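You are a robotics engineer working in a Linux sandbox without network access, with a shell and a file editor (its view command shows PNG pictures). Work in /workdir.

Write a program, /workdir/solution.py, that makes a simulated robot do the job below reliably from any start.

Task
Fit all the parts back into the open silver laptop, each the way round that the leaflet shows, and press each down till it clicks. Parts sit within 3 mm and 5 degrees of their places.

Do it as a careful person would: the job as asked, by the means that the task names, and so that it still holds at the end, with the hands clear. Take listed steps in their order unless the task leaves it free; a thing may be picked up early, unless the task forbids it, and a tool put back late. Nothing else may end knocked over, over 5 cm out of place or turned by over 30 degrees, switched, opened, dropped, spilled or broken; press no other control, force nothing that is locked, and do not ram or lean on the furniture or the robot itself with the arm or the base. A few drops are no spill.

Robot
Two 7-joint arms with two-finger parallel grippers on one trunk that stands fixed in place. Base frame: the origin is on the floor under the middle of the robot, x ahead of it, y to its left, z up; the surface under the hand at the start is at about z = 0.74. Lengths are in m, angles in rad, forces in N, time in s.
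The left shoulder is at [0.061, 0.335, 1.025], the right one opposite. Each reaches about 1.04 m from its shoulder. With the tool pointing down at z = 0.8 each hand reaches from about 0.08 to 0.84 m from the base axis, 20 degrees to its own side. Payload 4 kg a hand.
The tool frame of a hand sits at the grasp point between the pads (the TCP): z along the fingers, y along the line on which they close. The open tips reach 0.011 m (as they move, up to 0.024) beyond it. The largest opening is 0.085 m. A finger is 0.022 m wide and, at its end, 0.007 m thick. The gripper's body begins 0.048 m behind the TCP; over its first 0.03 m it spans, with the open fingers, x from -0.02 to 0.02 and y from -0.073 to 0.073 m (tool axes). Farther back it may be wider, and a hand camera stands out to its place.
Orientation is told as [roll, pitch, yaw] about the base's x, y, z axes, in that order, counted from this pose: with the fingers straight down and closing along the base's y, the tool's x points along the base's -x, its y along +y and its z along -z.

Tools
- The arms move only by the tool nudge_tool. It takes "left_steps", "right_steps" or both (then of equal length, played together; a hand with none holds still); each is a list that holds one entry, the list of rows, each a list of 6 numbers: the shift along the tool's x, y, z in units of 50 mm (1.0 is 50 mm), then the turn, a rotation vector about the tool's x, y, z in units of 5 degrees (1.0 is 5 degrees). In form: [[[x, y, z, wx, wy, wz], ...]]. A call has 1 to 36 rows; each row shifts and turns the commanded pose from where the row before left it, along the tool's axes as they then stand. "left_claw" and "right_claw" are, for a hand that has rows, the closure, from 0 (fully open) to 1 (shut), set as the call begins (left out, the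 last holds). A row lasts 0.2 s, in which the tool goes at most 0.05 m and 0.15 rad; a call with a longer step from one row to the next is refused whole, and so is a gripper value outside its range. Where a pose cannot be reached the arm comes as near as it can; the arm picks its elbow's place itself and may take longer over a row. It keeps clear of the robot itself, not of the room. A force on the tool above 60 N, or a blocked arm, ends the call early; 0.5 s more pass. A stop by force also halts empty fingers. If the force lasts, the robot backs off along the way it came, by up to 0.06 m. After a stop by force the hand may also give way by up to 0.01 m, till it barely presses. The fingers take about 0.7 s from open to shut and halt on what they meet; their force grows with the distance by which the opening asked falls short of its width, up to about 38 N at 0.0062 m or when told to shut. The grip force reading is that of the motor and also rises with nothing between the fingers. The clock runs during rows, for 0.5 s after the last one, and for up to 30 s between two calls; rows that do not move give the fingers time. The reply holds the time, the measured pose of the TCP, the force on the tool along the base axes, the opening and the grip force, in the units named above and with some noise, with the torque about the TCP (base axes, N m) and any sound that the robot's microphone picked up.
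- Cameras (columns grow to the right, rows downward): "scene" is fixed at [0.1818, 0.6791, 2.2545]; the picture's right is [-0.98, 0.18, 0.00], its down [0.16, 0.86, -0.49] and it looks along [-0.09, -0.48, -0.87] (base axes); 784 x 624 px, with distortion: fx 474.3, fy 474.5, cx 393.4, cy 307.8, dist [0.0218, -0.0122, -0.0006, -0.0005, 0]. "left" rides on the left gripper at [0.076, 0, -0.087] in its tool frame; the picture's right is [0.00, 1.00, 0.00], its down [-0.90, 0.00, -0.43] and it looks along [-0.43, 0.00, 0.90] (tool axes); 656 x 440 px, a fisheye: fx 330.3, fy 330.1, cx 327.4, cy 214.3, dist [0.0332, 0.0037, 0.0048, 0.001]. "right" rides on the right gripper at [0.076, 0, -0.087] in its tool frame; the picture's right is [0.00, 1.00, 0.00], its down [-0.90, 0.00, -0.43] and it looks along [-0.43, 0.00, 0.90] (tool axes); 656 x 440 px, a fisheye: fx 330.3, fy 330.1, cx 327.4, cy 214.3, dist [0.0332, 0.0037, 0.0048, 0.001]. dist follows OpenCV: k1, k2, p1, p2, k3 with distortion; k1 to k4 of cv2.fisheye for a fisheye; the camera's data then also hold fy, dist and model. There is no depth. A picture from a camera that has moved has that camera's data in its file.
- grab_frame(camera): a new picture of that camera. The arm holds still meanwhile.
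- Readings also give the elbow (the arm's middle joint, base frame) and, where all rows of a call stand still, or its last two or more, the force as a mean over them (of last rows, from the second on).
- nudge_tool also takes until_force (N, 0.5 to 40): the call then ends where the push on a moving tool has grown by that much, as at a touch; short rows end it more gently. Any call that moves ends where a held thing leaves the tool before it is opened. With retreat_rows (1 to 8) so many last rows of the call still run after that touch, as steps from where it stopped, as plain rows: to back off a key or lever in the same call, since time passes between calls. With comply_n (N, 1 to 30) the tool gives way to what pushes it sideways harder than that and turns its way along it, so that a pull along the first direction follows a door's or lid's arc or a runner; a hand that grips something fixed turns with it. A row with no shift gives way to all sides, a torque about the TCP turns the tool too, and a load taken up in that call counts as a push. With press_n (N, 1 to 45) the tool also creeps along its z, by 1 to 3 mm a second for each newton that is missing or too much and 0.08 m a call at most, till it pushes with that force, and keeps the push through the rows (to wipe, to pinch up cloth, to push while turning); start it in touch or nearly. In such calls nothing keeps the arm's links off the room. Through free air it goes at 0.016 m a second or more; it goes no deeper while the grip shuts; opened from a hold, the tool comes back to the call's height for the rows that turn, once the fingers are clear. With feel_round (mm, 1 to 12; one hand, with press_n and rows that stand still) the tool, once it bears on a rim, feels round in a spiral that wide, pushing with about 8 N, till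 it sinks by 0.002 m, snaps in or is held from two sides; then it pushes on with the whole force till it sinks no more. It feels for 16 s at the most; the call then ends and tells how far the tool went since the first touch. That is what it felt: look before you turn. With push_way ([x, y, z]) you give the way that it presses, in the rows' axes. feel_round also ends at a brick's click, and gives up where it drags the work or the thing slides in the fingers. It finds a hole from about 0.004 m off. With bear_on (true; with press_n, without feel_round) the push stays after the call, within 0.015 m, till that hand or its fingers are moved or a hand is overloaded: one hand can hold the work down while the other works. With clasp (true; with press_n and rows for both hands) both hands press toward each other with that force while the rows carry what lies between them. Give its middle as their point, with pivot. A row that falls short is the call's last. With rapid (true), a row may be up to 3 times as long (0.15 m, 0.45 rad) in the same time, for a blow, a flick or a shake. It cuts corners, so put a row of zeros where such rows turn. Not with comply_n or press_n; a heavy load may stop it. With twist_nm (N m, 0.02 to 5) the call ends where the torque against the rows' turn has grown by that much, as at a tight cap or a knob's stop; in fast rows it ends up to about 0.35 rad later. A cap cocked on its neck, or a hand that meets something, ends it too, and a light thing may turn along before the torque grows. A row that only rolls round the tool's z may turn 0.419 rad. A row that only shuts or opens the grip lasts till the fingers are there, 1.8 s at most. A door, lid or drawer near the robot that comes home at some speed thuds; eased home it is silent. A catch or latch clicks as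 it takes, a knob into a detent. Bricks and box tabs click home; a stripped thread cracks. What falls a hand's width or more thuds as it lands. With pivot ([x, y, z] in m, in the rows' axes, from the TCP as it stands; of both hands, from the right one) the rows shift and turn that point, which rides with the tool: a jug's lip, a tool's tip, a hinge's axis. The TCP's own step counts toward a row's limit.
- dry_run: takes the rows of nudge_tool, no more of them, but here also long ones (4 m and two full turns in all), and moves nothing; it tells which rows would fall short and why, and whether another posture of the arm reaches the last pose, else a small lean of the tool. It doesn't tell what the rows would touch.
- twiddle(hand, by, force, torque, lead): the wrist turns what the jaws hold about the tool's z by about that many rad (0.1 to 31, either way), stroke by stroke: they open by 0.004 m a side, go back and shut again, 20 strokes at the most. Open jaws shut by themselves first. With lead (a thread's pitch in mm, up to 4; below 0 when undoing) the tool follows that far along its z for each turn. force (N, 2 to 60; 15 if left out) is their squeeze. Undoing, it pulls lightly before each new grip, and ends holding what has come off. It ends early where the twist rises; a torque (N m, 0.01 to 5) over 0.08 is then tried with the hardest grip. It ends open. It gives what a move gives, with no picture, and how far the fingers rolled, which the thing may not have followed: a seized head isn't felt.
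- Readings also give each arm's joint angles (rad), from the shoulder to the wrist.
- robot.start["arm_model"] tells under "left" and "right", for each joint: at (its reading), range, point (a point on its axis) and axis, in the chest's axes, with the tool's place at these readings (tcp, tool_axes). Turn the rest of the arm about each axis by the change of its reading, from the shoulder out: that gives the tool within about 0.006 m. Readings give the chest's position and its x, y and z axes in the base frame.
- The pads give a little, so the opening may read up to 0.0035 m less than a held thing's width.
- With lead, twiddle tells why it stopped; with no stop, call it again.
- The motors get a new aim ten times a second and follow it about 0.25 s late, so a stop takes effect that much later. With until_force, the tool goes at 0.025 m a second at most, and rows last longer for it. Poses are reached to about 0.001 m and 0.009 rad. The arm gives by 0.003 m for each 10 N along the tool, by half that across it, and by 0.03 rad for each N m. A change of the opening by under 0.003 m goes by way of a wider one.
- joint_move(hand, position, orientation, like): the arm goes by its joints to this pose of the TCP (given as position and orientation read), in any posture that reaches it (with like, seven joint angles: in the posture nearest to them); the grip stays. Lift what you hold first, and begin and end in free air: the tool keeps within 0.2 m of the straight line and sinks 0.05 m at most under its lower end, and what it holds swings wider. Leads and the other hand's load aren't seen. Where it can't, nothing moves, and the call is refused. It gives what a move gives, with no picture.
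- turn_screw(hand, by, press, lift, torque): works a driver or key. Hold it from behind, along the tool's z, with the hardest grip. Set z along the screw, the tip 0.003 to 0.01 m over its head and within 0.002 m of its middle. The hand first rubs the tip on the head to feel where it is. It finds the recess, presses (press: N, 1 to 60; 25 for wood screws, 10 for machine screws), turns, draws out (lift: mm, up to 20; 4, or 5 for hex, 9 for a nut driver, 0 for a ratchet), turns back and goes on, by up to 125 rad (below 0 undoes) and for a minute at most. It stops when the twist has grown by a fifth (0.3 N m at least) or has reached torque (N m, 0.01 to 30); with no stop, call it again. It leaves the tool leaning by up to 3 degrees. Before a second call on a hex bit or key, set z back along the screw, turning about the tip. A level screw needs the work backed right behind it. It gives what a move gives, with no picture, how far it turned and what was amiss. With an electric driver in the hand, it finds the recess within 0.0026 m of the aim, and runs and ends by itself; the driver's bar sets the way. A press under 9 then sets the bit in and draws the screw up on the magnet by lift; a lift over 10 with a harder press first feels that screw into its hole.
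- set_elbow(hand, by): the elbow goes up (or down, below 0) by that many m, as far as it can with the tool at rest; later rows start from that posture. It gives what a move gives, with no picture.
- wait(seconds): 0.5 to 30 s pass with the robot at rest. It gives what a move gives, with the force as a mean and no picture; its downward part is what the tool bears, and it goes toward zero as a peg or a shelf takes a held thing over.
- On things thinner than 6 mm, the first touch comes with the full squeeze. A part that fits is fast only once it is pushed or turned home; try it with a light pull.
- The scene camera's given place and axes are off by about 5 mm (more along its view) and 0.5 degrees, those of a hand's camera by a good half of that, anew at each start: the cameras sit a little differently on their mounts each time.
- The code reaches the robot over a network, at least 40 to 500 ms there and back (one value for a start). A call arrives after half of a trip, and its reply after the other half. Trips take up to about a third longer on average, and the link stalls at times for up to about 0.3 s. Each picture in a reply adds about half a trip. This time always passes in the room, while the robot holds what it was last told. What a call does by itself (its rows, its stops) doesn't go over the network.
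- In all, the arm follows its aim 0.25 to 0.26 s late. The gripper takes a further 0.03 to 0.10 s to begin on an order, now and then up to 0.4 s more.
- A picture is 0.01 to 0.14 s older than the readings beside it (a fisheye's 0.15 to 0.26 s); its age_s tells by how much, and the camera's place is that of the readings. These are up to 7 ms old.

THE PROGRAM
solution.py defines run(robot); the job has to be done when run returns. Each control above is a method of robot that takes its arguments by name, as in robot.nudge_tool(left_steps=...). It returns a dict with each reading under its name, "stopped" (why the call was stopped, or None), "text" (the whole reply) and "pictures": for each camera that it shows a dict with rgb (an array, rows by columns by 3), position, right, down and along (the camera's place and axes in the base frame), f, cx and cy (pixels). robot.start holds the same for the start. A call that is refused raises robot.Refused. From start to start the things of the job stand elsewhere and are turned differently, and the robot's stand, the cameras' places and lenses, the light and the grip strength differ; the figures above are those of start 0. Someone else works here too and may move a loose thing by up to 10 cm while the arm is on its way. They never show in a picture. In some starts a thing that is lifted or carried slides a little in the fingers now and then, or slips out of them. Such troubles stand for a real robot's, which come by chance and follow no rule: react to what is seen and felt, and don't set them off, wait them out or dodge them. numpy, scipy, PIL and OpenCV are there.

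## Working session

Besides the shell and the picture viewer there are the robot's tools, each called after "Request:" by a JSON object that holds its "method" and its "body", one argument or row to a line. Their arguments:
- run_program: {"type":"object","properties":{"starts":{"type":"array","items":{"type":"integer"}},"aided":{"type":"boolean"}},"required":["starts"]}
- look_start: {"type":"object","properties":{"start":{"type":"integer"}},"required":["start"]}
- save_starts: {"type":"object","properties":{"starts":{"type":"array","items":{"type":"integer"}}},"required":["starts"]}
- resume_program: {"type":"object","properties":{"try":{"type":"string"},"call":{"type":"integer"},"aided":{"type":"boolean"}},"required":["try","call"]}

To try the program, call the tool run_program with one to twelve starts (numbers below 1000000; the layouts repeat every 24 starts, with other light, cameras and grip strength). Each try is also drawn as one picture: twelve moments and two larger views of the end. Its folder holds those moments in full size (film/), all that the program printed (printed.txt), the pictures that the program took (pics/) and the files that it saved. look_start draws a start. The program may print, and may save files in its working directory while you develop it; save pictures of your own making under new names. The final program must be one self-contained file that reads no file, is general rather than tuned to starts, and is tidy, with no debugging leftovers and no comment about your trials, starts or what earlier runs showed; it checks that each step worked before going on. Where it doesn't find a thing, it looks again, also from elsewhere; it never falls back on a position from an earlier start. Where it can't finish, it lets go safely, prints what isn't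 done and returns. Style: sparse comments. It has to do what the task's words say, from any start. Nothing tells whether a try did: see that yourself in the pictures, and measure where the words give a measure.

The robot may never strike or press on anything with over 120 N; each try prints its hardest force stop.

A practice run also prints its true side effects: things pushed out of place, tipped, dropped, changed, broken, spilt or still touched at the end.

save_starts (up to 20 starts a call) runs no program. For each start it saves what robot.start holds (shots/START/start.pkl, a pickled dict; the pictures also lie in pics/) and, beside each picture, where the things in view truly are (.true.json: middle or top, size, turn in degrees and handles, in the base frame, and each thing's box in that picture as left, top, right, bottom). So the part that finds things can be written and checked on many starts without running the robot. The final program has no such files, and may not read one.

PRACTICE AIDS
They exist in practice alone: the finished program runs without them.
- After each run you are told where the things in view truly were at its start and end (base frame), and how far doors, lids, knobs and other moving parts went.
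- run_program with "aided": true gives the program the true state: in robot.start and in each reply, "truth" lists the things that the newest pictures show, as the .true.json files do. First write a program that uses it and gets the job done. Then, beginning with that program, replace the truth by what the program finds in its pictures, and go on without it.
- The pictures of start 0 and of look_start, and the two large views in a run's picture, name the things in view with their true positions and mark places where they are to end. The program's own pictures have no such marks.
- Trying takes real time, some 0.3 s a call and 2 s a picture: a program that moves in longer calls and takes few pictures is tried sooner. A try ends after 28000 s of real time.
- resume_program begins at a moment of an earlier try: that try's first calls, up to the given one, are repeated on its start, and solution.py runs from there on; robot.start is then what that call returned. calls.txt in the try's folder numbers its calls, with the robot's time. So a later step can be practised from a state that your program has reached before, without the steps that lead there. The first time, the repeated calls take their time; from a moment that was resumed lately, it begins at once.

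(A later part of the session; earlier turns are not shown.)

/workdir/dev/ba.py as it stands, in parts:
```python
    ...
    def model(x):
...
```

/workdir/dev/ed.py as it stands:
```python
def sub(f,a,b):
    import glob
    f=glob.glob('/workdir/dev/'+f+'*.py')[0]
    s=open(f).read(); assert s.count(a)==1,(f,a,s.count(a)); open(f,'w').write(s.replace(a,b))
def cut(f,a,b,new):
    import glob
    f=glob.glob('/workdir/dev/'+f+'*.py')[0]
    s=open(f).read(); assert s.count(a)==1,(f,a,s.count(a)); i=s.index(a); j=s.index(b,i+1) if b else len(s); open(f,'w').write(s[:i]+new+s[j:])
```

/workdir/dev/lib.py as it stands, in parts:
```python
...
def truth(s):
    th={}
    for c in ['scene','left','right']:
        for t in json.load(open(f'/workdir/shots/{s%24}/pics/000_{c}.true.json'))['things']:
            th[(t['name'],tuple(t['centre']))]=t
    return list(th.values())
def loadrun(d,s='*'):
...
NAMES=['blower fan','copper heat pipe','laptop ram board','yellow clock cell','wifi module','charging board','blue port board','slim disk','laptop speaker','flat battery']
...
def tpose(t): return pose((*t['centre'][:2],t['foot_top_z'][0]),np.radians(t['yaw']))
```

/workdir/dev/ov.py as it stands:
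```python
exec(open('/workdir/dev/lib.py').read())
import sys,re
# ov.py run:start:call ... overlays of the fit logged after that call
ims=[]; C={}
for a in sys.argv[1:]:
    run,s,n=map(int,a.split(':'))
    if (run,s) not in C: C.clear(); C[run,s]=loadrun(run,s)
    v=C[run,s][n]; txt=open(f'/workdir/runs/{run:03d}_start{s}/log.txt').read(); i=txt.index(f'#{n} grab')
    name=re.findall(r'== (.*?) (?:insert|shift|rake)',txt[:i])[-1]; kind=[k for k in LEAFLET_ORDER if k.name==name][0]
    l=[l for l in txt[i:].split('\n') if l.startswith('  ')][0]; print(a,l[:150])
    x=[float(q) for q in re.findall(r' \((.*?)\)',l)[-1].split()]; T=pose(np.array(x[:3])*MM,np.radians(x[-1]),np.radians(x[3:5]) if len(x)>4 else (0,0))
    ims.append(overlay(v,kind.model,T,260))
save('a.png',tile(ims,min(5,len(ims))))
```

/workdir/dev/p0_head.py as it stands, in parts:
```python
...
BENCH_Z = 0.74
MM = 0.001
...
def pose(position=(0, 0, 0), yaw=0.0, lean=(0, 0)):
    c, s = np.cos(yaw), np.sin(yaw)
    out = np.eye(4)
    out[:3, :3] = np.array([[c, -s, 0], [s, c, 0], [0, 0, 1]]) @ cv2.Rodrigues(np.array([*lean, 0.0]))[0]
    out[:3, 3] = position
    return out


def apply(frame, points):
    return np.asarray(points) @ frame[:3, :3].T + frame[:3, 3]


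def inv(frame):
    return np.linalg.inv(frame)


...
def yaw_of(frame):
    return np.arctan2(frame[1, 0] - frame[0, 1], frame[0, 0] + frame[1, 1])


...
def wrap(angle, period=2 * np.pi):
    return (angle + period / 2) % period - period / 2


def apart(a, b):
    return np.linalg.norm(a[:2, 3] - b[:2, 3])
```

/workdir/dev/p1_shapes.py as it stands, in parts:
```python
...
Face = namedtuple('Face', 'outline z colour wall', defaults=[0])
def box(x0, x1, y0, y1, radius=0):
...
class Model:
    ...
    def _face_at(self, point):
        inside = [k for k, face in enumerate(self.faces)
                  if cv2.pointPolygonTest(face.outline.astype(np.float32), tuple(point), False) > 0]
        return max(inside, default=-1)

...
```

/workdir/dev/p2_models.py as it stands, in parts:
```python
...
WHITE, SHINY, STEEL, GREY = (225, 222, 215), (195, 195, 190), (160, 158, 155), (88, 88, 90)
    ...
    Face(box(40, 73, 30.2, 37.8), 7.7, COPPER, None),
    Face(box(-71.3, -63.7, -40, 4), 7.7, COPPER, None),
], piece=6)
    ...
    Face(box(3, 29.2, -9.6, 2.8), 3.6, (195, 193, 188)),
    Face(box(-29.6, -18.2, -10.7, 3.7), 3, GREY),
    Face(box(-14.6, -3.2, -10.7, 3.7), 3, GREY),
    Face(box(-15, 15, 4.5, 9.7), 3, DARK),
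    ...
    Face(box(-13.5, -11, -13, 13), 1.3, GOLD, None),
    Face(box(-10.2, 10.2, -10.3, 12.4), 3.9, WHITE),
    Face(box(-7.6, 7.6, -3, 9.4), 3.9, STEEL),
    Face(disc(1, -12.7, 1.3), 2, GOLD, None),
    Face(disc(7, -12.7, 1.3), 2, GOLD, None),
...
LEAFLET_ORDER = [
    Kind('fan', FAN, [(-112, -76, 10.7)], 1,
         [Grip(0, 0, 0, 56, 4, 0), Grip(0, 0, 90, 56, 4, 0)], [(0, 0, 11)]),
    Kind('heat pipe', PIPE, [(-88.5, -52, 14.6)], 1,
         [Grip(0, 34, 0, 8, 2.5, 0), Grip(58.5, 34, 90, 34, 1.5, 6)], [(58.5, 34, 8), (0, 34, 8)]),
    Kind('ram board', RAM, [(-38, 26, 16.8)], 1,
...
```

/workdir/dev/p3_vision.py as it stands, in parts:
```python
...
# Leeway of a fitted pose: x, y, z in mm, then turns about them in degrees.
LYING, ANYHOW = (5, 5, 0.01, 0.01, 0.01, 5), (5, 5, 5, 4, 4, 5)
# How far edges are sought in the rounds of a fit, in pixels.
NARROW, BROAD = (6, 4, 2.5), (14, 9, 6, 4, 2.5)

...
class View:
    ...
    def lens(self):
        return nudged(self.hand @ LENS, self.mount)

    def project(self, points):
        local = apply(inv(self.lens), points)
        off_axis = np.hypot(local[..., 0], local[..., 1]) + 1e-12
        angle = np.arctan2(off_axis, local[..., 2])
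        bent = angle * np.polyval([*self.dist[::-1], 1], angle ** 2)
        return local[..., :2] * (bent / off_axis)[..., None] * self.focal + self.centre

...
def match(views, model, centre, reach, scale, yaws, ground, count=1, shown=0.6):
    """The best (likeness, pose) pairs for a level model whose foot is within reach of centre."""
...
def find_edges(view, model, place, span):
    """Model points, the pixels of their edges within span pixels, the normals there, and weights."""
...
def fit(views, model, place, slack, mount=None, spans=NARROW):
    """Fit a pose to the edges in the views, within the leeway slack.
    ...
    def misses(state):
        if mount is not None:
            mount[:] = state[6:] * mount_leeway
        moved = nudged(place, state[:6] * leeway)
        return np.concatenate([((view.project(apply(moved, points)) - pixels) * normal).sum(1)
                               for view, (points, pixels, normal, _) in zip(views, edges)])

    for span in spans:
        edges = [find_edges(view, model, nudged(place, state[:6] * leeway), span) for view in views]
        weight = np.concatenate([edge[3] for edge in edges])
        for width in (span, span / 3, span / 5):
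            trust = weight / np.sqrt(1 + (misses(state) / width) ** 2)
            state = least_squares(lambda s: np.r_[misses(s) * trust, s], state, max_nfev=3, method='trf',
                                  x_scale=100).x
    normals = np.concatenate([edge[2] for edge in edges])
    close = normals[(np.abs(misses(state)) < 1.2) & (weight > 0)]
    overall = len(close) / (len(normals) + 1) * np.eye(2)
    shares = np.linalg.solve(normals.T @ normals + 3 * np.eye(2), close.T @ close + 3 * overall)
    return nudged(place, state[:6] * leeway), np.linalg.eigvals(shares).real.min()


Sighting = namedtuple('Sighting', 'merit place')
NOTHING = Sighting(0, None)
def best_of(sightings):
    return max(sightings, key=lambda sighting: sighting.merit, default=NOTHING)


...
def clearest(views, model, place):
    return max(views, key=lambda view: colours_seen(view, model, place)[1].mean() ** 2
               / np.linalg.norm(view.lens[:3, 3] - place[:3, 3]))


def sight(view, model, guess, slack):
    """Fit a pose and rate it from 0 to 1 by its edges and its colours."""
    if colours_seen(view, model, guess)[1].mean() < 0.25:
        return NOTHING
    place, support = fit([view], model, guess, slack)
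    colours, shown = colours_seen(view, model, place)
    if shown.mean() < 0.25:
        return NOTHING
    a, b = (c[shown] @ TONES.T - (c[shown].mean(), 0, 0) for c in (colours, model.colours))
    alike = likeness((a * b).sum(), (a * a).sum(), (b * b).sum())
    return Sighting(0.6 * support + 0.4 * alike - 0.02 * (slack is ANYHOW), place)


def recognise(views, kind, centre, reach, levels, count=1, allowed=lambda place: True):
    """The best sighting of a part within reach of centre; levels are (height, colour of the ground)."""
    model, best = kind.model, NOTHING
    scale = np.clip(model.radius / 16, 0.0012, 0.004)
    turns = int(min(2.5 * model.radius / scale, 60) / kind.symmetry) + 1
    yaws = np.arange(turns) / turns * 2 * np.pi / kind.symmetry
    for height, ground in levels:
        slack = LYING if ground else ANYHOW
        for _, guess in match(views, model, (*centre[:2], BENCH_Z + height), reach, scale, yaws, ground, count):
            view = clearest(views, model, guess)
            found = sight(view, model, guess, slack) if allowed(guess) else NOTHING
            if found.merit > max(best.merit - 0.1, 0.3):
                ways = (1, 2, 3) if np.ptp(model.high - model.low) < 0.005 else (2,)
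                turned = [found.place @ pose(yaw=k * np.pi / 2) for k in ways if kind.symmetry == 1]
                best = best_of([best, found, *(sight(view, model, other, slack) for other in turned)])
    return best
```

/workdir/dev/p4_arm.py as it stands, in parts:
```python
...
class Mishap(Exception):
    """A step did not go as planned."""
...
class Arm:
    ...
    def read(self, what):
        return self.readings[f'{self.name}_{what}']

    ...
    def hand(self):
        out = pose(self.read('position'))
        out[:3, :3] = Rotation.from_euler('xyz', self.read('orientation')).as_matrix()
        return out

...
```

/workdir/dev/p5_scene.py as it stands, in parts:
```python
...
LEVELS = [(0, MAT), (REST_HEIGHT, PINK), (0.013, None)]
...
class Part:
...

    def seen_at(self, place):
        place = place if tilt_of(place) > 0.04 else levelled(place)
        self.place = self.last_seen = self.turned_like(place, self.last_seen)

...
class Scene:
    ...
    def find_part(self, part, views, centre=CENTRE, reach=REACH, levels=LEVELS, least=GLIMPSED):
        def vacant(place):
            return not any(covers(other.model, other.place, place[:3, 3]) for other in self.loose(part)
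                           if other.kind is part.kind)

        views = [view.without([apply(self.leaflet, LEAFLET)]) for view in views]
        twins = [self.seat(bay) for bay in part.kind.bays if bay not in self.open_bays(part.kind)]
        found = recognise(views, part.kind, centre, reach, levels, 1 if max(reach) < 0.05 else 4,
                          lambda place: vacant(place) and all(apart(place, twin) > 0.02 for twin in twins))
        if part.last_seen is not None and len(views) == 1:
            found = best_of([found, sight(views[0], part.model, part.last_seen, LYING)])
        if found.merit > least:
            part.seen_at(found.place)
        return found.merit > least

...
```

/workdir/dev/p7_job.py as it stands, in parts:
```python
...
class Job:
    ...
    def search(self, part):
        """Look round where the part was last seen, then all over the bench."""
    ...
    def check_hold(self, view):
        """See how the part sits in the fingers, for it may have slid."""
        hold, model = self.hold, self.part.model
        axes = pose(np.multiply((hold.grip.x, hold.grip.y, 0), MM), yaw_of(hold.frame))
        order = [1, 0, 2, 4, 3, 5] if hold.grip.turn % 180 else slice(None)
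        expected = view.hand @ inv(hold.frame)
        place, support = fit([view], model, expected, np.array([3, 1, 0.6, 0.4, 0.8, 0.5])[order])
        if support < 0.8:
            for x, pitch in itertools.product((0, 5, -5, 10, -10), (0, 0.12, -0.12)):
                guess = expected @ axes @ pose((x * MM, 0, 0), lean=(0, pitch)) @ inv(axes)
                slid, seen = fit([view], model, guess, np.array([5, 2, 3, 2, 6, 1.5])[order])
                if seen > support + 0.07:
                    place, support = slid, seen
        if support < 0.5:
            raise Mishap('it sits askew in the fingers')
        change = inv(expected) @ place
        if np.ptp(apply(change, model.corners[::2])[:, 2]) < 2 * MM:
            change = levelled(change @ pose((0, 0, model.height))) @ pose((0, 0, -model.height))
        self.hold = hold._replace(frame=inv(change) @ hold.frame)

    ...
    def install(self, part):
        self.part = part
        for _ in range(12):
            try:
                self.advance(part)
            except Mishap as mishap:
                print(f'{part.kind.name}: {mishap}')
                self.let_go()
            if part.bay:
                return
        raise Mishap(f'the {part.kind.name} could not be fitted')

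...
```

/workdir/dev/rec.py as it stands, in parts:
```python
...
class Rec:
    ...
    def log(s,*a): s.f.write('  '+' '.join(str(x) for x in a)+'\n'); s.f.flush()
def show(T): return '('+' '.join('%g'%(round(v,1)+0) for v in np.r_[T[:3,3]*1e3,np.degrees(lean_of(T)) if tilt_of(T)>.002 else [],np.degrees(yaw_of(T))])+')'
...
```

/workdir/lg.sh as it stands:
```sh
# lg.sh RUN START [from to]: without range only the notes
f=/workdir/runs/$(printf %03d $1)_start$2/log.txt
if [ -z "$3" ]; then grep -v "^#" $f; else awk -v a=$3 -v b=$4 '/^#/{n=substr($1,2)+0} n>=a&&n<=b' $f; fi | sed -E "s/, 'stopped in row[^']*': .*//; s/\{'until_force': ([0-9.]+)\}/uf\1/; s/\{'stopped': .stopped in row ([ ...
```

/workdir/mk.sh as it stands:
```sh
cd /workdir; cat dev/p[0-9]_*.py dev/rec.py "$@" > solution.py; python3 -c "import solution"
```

```bash
cd /workdir && python3 dev/ov.py 14:15:45 14:15:89 14:15:216 14:20:83 14:20:41 14:17:110 14:17:143 14:12:84 14:5:88 14:23:85; sh lg.sh 14 15 86 112 | sed -E 's/ o=\[[^]]*\]//' | grep -v "creep\|grab"; sh lg.sh 14 23 | grep -A9 -m1 '== wifi'
```

```text
14:15:45   check_hold 0.42 0.74 (2.7 33.6 26.5 1 8.2 -0.3) -> (578.1 103 796 -0.9 -8.2 -86.4) T(578 104 795 -87 t0)
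14:15:89   check_hold 0.43 0.76 (-3.3 -0.5 15 -179.9) -> (577.2 -34.7 797.1 -0.2 -0.1 -86.5) T(576 -31 791 -87 t1)
14:15:216   check_hold 0.63 0.75 (0.6 -0.1 22.9 0.2 -0.2 -0.2) -> (715.2 27.2 795.7 -0.1 -3.8 -86.1) T(715 28 792 -86 t0)
14:20:83   check_hold 0.40 0.79 (-1.2 0.3 19.8 0 4.5 -179.7) -> (446.5 -17.7 792.8 -0.1 4.6 -82.9) T(447 -18 792 -83 t1)
14:20:41   check_hold 0.45 0.70 (1.9 33.4 26.3 -0.8 5.5 -0.5) -> (441.4 116.4 793.3 0.7 -5.6 -82.4) T(440 117 792 -83 t0)
14:17:110   check_hold 0.57 0.99 (-5 0 23.4 0.1 10.5 -180) -> (411.2 51.8 794.7 0.3 10.6 -162.4) T(412 52 788 57 t16)
14:17:143   check_hold 0.66 0.90 (4.2 -0.3 31.5 -90) -> (385.4 -45.8 790.7 0 -0.1 -162.5) T(386 -46 791 -162 t0)
14:12:84   check_hold 0.66 0.72 (0 -0.3 21.6 -90) -> (564 -62.4 792.8 9.7) T(564 -62 793 10 t2)
14:5:88   check_hold 0.68 0.79 (-0.3 -1.2 18.9 -89.5) -> (571.3 -11.5 795.9 -86.4) T(570 -11 794 -86 t2)
14:23:85   recognise wifi module r=0.02 0.59 (656.1 -172.1 754 -90.7) T(656 -172 754 -91 t0)
#86 r n=2 d=[0.0,0.0,0.0] {'claw': 0.718} p=[654.8,-254.7,775.5] F=[-0.04,0.33,-0.24] w=0.0305 g=26.1 
  grasp w=0.0305 (0.5 0 21.1 180)
#87 r n=4 d=[0.0,0.0,-39.5]  p=[654.2,-254.0,815.5] F=[0.0,-0.2,-1.0] w=0.03 g=26.9 
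#88 r n=8 d=[-232.8,46.3,1.4]  p=[576.4,-31.3,812.0] F=[-0.46,0.69,0.18] w=0.03 g=26.6 
  check_hold 0.43 0.76 (-3.3 -0.5 15 -179.9) -> (577.2 -34.7 797.1 -0.2 -0.1 -86.5) T(576 -31 791 -87 t1)
  fit_laptop 0.97 (636.2 21.6 740 -86.3)
#90 r n=24 d=[-3.7,0.4,50.5] uf3 p=[575.9,-25.5,781.5] F=[0.1,-0.3,0.6] w=0.03 g=26.7 STOP10: touch"
#91 r n=22 d=[-0.2,-0.4,17.9] uf3 p=[577.7,-23.9,782.1] F=[-0.4,0.7,0.3] w=0.03 g=25.7 STOP9: touch"
#92 r n=22 d=[0.7,0.8,18.5] uf3 p=[576.8,-25.3,781.8] F=[0.1,-0.4,0.8] w=0.03 g=26.5 STOP7: touch"
  lower clicks 3 (0.3 0.2 12.2 -0.2 -0.1 -0.1)
#93 r n=5 d=[0.0,0.0,-25.0] {'claw': 0.588} p=[577.5,-25.5,807.2] F=[-0.3,-0.1,0.5] w=0.035 g=0.1 
#94 r n=3 d=[3.3,0.0,8.2] {'claw': 0.988} p=[577.2,-28.5,798.9] F=[0.13,0.24,-0.02] w=0.0001 g=24.7 
#95 r n=15 d=[0.0,0.0,25.0] uf7 p=[576.8,-28.5,785.4] F=[-0.3,0.1,2.5] w=0.0001 g=20.8 STOP12: touch"
#96 r n=13 d=[0.0,0.0,12.0] uf16 p=[577.3,-28.1,785.3] F=[-0.2,-0.9,2.2] w=0.0001 g=20.8 STOP13: touch"
#97 r n=3 d=[0.0,0.0,-32.0]  p=[576.5,-28.5,814.6] F=[-0.6,-0.3,-0.1] w=0.0001 g=24.5 
  press False
  !! advance it did not click
  == wifi module insert right cost 2.5 w=23.4 frame (0 1 24.6 180) to (577.2 -28.3 754.6 -86.3)
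#98 r n=3 d=[-0.0,-1.2,-1.1] {'claw': 0.584} p=[578.0,-28.3,815.4] F=[0.18,0.1,0.0] w=0.0359 g=0.1 
  see wifi module r=0.02 0.84 (578 -23.3 756.8 0.2 7.8 -85.1) T(578 -23 755 -85 t8)
#100 r n=4 d=[-0.0,59.9,-0.7]  p=[517.5,-31.4,818.2] F=[-0.41,-0.18,-0.11] w=0.0359 g=0.1 
#102 r n=5 d=[0.2,-120.2,0.1]  p=[638.3,-25.5,819.0] F=[0.5,0.09,0.35] w=0.0359 g=0.1 
#104 r n=4 d=[-0.3,60.0,0.5]  p=[579.0,-27.3,819.1] F=[-0.53,-0.14,-0.02] w=0.0359 g=0.1 
  triangulate 0.87 (578 -23.3 757 0.6 8.6 -85.2)
#105 r n=12 d=[2.7,-0.7,35.1] uf5 p=[578.8,-26.8,782.1] F=[0.5,-0.4,0.1] w=0.0359 g=0.0 
#106 r n=1 d=[0.2,-0.2,0.6] uf5 p=[579.0,-26.8,782.6] F=[0.1,0.3,-0.9] w=0.0359 g=0.1 
#107 r n=1 d=[0.2,-0.0,0.9] uf5 p=[580.0,-27.2,781.5] F=[0.4,0.5,0.5] w=0.0359 g=0.0 
#108 r n=2 d=[0.0,0.0,0.0] {'claw': 0.795} p=[579.7,-27.1,781.6] F=[-0.39,-0.06,1.24] w=0.0231 g=23.6 
  grasp w=0.0231 (0.3 1 24.8 180)
#109 r n=4 d=[-5.5,-0.4,-36.0]  p=[579.9,-26.5,817.7] F=[0.8,0.9,-0.2] w=0.0231 g=23.4 
#110 r n=5 d=[1.4,1.4,-0.6]  p=[578.6,-28.4,817.2] F=[-0.02,0.33,0.25] w=0.0231 g=22.9 
  check_hold 0.72 0.86 (-0.2 1.2 24.4 179.7) -> (577.4 -28.7 792.9 -0.2 0.1 -85.9) T(578 -28 792 -86 t1)
  fit_laptop 0.97 (636.1 21.7 740 -86.3)
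#112 r n=23 d=[-0.7,-0.1,44.8] uf3 p=[578.7,-28.4,782.2] F=[-0.8,-0.9,-0.1] w=0.0231 g=23.1 STOP17: touch"
  lower clicks 3 (0.5 0.3 3.2 -0.2 0.2 0)
  == wifi module insert right cost 2.7 w=21.2 frame (0 1 24.7 -90) to (580.1 41.4 754.6 25.1)
  see wifi module r=0.02 0.68 (656.3 -172.1 754 -90.2) T(656 -172 754 -91 t0)
  == wifi module insert right cost 0.0 w=27 frame (0 0 21.3 -90) to (580.1 41.4 754.6 25.1)
  see wifi module r=0.02 0.59 (656.1 -172.1 754 -90.7) T(656 -172 754 -91 t0)
  see wifi module r=0.13 0.63 (757.9 -282.3 751 2.5 0.3 -70.6) T(656 -172 754 -91 t0)
  see wifi module r=0.28 0.83 (656.5 -172.1 754 -90.3) T(656 -172 754 -91 t0)
  == wifi module insert right cost 0.6 w=27 frame (0 0 21.3 -90) to (580.1 41.4 754.6 25.1)
  see wifi module r=0.02 0.65 (656.2 -172.2 754 -90.6) T(656 -172 754 -91 t0)
  grasp w=0.0272 (0 0.2 21.3 -90)
  check_hold 0.75 0.80 (-0.5 -0.4 21.2 -89.9) -> (579.8 42.3 792.3 24.5) T(579 42 792 24 t1)
```

View /workdir/pics/a.png

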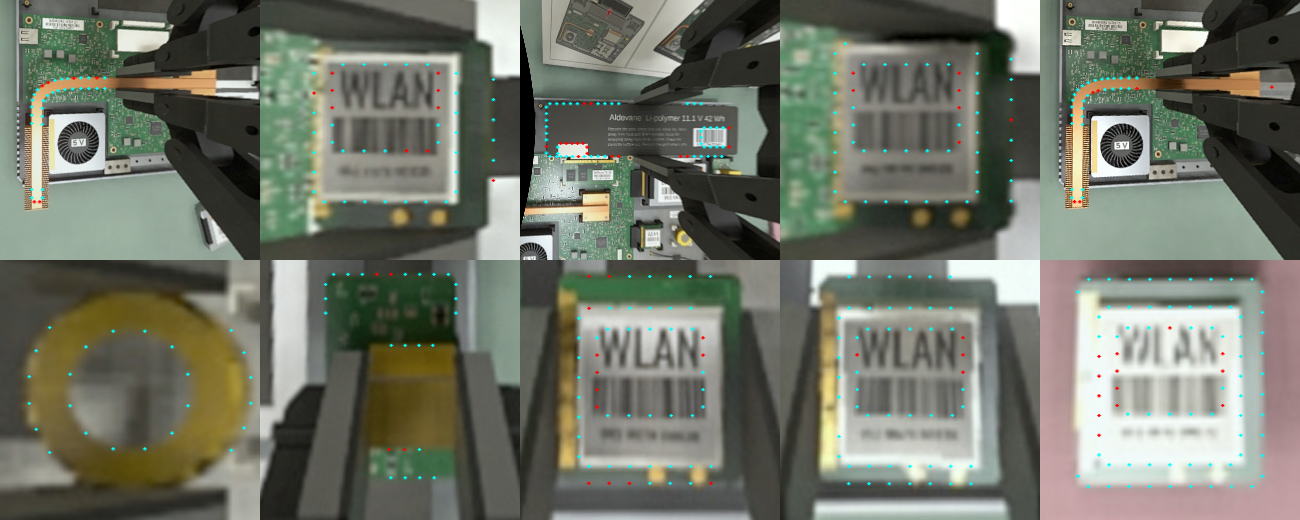

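```bash
cd /workdir && cat > dev/hand.py <<'E'
exec(open('/workdir/dev/lib.py').read())
import sys,re
def P(s):
    x=[float(q) for q in s.split()]; return pose(np.array(x[:3])*MM,np.radians(x[-1]),np.radians(x[3:5]) if len(x)>4 else (0,0))
def cases(runs):
  out=[]
  for run in runs:
    for d in sorted(glob.glob('/workdir/runs/%03d_*'%run)):
      s=int(d.split('start')[1]); V=loadrun(run,s); fr=None
      for l in open(d+'/log.txt'):
        if m:=re.match(r'#(\d+) grab',l): n=int(m[1])
        if m:=re.search(r'== (.*?) (?:insert|shift|rake).* w=(\S+)',l): kind=[k for k in LEAFLET_ORDER if k.name==m[1]][0]; w=float(m[2])
        if m:=re.match(r'  grasp .*\((.*)\)',l): fr=P(m[1])
        if 'check_hold' in l and fr is not None:
            m=re.search(r'T\((\S+) (\S+) (\S+) (\S+) t(\d+)',l); g=[g for g in kind.grips if abs(g.width-w)<.5]; g=min(g,key=lambda g:abs(wrap(np.radians(g.turn)-yaw_of(fr),np.pi)))
            out.append((f'{run}:{s}:{n}',kind,V[n],fr,m and [float(x) for x in m.groups()],g)); fr=None
  return out
def tight(g): return np.array([3,1,.6,.4,.8,.5])[[1,0,2,4,3,5] if g.turn%180 else slice(None)]
if __name__=='__main__':
  C=cases([13,14])
  for kind in LEAFLET_ORDER:
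    m=kind.model; R={}; sup=[]
    for name,k,v,fr,T,g in C:
        if k is not kind or T[4]>4: continue
        pl,s=fit([v],m,v.hand@inv(fr),tight(g)); sup.append(round(s,2))
        Pn,px,n,w=find_edges(v,m,pl,4)
        for p,q,nn,ww in zip(Pn,px,n,w):
            i=np.argmin(np.linalg.norm(m.middle[:,:2]-p[:2],axis=1)); o=np.cross(m.half[i],(0,0,1)); o/=np.linalg.norm(o)
            a=v.project(apply(pl,p)); b=v.project(apply(pl,p+o*MM)); r=((q-a)@nn)/((b-a)@nn)
            face=m._face_at((m.middle[i,:2]-o[:2]*.6*MM)/MM); near=(apply(inv(pl),v.lens[:3,3])-p)@o
            R.setdefault((face,int(round(np.degrees(np.arctan2(o[1],o[0]))/45)*45)%360,'near' if near>.025 else 'far' if near<-.025 else 'side'),[]).append(r if ww>0 else 9)
    print(kind.name,sorted(sup)[:6])
    print('   ',' | '.join(f'{k[0]},{k[1]},{k[2]} n{len(r)} {np.median(r):.1f} ok{np.mean(np.abs(r)<.5):.1f}' for k,r in sorted(R.items()) if len(r)>11 and np.mean(np.abs(r)<.5)<.72))
E
python3 dev/hand.py | sed 's/np.float64//g'
```

```text
fan [(0.92), (0.98), (0.99), (0.99), (1.0), (1.0)]
    
heat pipe [(0.42), (0.58), (0.79), (0.86), (0.91), (0.95)]
    2,0,side n24 -0.4 ok0.7
ram board [(0.76), (0.78), (0.8), (0.8), (0.87), (0.87)]
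    4,0,far n40 9.0 ok0.2 | 4,90,side n30 -0.2 ok0.5
clock cell [(0.89), (0.92), (0.92), (0.92), (0.99), (0.99)]
    
wifi module [(0.37), (0.43), (0.61), (0.69), (0.7), (0.72)]
    0,0,near n31 0.2 ok0.7 | 2,0,near n29 0.5 ok0.4 | 2,180,far n30 0.8 ok0.3 | 3,0,near n20 -0.4 ok0.6 | 3,0,side n30 -0.5 ok0.5 | 3,180,far n20 0.0 ok0.5 | 3,180,side n30 -0.3 ok0.5
charging board [(0.58), (0.71), (0.73), (0.8), (0.89), (0.9)]
    2,270,far n15 0.2 ok0.6
port board [(0.8), (0.81), (0.85), (0.85), (0.85), (0.86)]
    0,0,near n12 -0.5 ok0.5 | 0,180,far n48 -0.1 ok0.6
disk [(0.84), (0.9), (0.93), (0.95), (0.96), (0.96)]
    4,180,near n27 -0.1 ok0.7
speaker [(0.83), (0.91), (0.92), (0.93), (0.93), (0.95)]
    0,0,far n32 -0.0 ok0.7 | 0,180,far n40 -0.1 ok0.7
battery [(0.73), (0.76), (0.77), (0.81), (0.81), (0.82)]
    1,90,side n50 -0.7 ok0.3 | 2,180,near n14 0.3 ok0.6
```

```bash
cd /workdir && cat > dev/e1.py <<'E'
from ed import *
sub('p2','''    Face(box(-10.2, 10.2, -10.3, 12.4), 3.9, WHITE),
    Face(box(-7.6, 7.6, -3, 9.4), 3.9, STEEL),
''','''    Face(box(-10.5, 10.5, -10.3, 12.4), 3.9, WHITE),
    Face(box(-7.6, 7.6, -3, 9.4), 3.9, STEEL),
    *[Face(box(x - 1, x + 1, -3, 9.4), 3.9, STEEL, None) for x in (-6.6, 6.6)],
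''')
sub('p2','box(-71.3, -63.7, -40, 4)','box(-71.3, -63.7, -51, -20)')
sub('p2','3.7), 3, GREY),\n    Face(box(-14.6, -3.2, -10.7, 3.7), 3, GREY),','3.7), 3, GREY, None),\n    Face(box(-14.6, -3.2, -10.7, 3.7), 3, GREY, None),')
sub('p3','''    close = normals[(np.abs(misses(state)) < 1.2) & (weight > 0)]
''','''    tolerance = max(1.2, 0.7 * MM * views[0].focal[0] / np.linalg.norm((views[0].lens - place)[:3, 3]))
    close = normals[(np.abs(misses(state)) < tolerance) & (weight > 0)]
''')
E
cd dev && python3 e1.py; cd ..; cat > dev/t7.py <<'E'
exec(open('/workdir/dev/hand.py').read().split("if __name__")[0])
for name,k,v,fr,T,g in cases(list(map(int,sys.argv[1:]))):
    m=k.model; ex=v.hand@inv(fr); axes=pose((g.x*MM,g.y*MM,g.tips*MM),yaw_of(fr)); order=[1,0,2,4,3,5] if g.turn%180 else slice(None)
    ch=lambda pl:show(inv(axes)@inv(ex)@pl@axes).round(1)
    pl,s=fit([v],m,ex,tight(g))
    if s<.8 or abs(ch(pl)[0])>1.1 or T[4]>3:
        c=[fit([v],m,ex@axes@pose((0,0,-z*MM),lean=(0,p))@inv(axes),np.array([.7,.7,1.2,1,5,.5])[order]) for z in (1,3.5) for p in (0,.15,-.15)]
        b=max(c,key=lambda c:c[1]); print(name,k.name[:4],'%.2f'%s,ch(pl)[[0,2]],'| %.2f'%b[1],ch(b[0])[[0,2,3,4]],'true dz %.1f tilt'%(T[2]-ex[2,3]*1e3),T[4])
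E
python3 dev/t7.py 11 13 14
```

```text
Traceback (most recent call last):
  File "/workdir/dev/t7.py", line 6, in <module>
    if s<.8 or abs(ch(pl)[0])>1.1 or T[4]>3:
                                     ~^^^
TypeError: 'NoneType' object is not subscriptable
```

```bash
cd /workdir && sed -i 's/m and \[float(x) for x in m.groups()\]/[float(x) for x in m.groups()] if m else [0,0,np.nan,0,0]/' dev/hand.py; python3 dev/t7.py 11 13 14
```

```text
11:19:43 heat 0.72 [-0.8  0. ] | 0.95 [-0.2 -2.7  0.2 -2.5] true dz nan tilt 0
13:0:103 char 0.58 [0.2 0. ] | 0.75 [ 0.8  0.7 -0.   8.3] true dz 0.1 tilt 1.0
14:15:216 batt 0.79 [-0.  -0.1] | 0.77 [-0.  -1.3  0.1 -1.4] true dz -1.1 tilt 0.0
14:17:110 cloc 0.82 [-0.5  0. ] | 0.99 [  0.   -0.2  -0.  -13.5] true dz -5.3 tilt 16.0
```

```bash
cd /workdir && cat > dev/e1.py <<'E'
from ed import *
cut('p7','        axes = pose(np.multiply((hold.grip.x','        if np.ptp(apply(change','''        axes = pose(np.multiply((hold.grip.x, hold.grip.y, hold.grip.tips), MM), yaw_of(hold.frame))
        order = [1, 0, 2, 4, 3, 5] if hold.grip.turn % 180 else slice(None)
        expected = view.hand @ inv(hold.frame)
        place, support = fit([view], model, expected, GRIPPED[order])
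        found = Sighting(support - 0.15 * max(0, apart(place, expected) / MM - 1), place)
        for sag, pitch in itertools.product((1, 3.5), (0, 0.15, -0.15)) if found.merit < 0.7 else ():
            guess = expected @ axes @ pose((0, 0, -sag * MM), lean=(0, pitch)) @ inv(axes)
            place, support = fit([view], model, guess, SLID[order])
            found = best_of([found, Sighting(support - 0.25, place)])
        if found.merit < 0.45:
            raise Mishap('it sits askew in the fingers')
        change = inv(expected) @ found.place
''')
sub('p3','''(5, 5, 5, 4, 4, 5)
''','''(5, 5, 5, 4, 4, 5)
GRIPPED, SLID = np.array([(3, 1, 0.4, 0.4, 0.8, 0.5), (0.7, 0.7, 1.2, 1, 5, 0.5)])
''')
sub('p5','''            found = best_of([found, sight(views[0], part.model, part.last_seen, LYING)])
''','''            merit, place = sight(views[0], part.model, part.last_seen, LYING)
            found = best_of([found, Sighting(merit + 0.1 * (not part.failures), place)])
''')
cut('p3','        for _, guess in match(views, model, (*centre','    return best\n','''        for score, guess in match(views, model, (*centre[:2], BENCH_Z + height), reach, scale, yaws, ground, count):
            view = clearest(views, model, guess)
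            found = sight(view, model, guess, slack) if allowed(guess) else NOTHING
            if found.merit > max(best.merit - 0.15, 0.3):
                ways = (1, 2, 3) if np.ptp(model.high - model.low) < 0.005 else (2,)
                turned = [found.place @ pose(yaw=k * np.pi / 2) for k in ways if kind.symmetry == 1]
                merit, place = best_of([found, *(sight(view, model, other, slack) for other in turned)])
                best = best_of([best, Sighting(merit + 0.2 * (max(score, 0) - 0.7) - 0.03 * (not ground), place)])
''')
sub('p3',' - 0.02 * (slack is ANYHOW), place)',', place)')
sub('p7','''        for _ in range(12):
            try:
''','''        for attempt in range(14):
            if attempt % 4 == 3:
                part.place = None
            try:
''')
E
cd dev && python3 e1.py; cd ..; sh mk.sh; cat > dev/t5.py <<'E'
exec(open('/workdir/dev/lib.py').read())
import sys
# true and false merits in the survey views of runs
for a in sys.argv[1:]:
  run,s=map(int,a.split(':')); V=loadrun(run,s); th=truth(s); sv=[v for k,v in V.items() if v.hand[2,3]>.9 and (k<30 or k>9000)]; print(a,end=' ')
  for k,n in zip(LEAFLET_ORDER,NAMES):
    T=[tpose(t) for t in th if t['name']==n]
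    a=recognise(sv,k,Scene.CENTRE,Scene.REACH,LEVELS[:2],4)
    b=recognise(sv,k,Scene.CENTRE,Scene.REACH,LEVELS,5,lambda p:all(apart(p,t)>k.model.radius+.01 for t in T)); e=min(np.linalg.norm((a.place-t)[:3,3]) for t in T)*1e3
    print(k.name[:3],'%.0f/%.0f'%(a.merit*100,b.merit*100)+('!%.0f'%e)*int(e>5),end=' ')
  print()
E
python3 dev/t5.py 13:6 14:23 14:20 14:17 & python3 dev/plansim.py 4; wait
```

```text
21 0.3s fan FAIL!! it lies out of reach[872. 259.  12.]
15 0.3s batt FAIL!! it lies out of reach[819. 333.  95.]
18 0.4s batt FAIL!! it lies out of reach[833. 419. -78.]
22 0.3s batt FAIL!! it lies out of reach[ 817.  198. -111.]
22 0.4s batt FAIL!! it lies out of reach[ 829.  184. -109.]
15 0.3s batt FAIL!! it lies out of reach[922. 237.  95.]
13:6 fan 97/39 hea 103/66 ram 91/44 clo 101/56 wif 90/63 cha 94/56 por 97/32 dis 101/53 spe 91/42 bat 98/40 
14:23 fan 100/42 hea 102/64 ram 87/40 clo 102/57 wif 81/64 cha 90/50 por 97/33 dis 101/55 spe 90/37 bat 95/44 
14:20 fan 99/40 hea 104/69 ram 98/40 clo 98/68!15 wif 75/67 cha 90/53 por 96/32 dis 96/58 spe 91/35 bat 100/39 
14:17 fan 100/38 hea 98/68 ram 94/37 clo 101/63 wif 82/59 cha 91/62 por 96/39 dis 96/50 spe 90/35 bat 94/37 
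```

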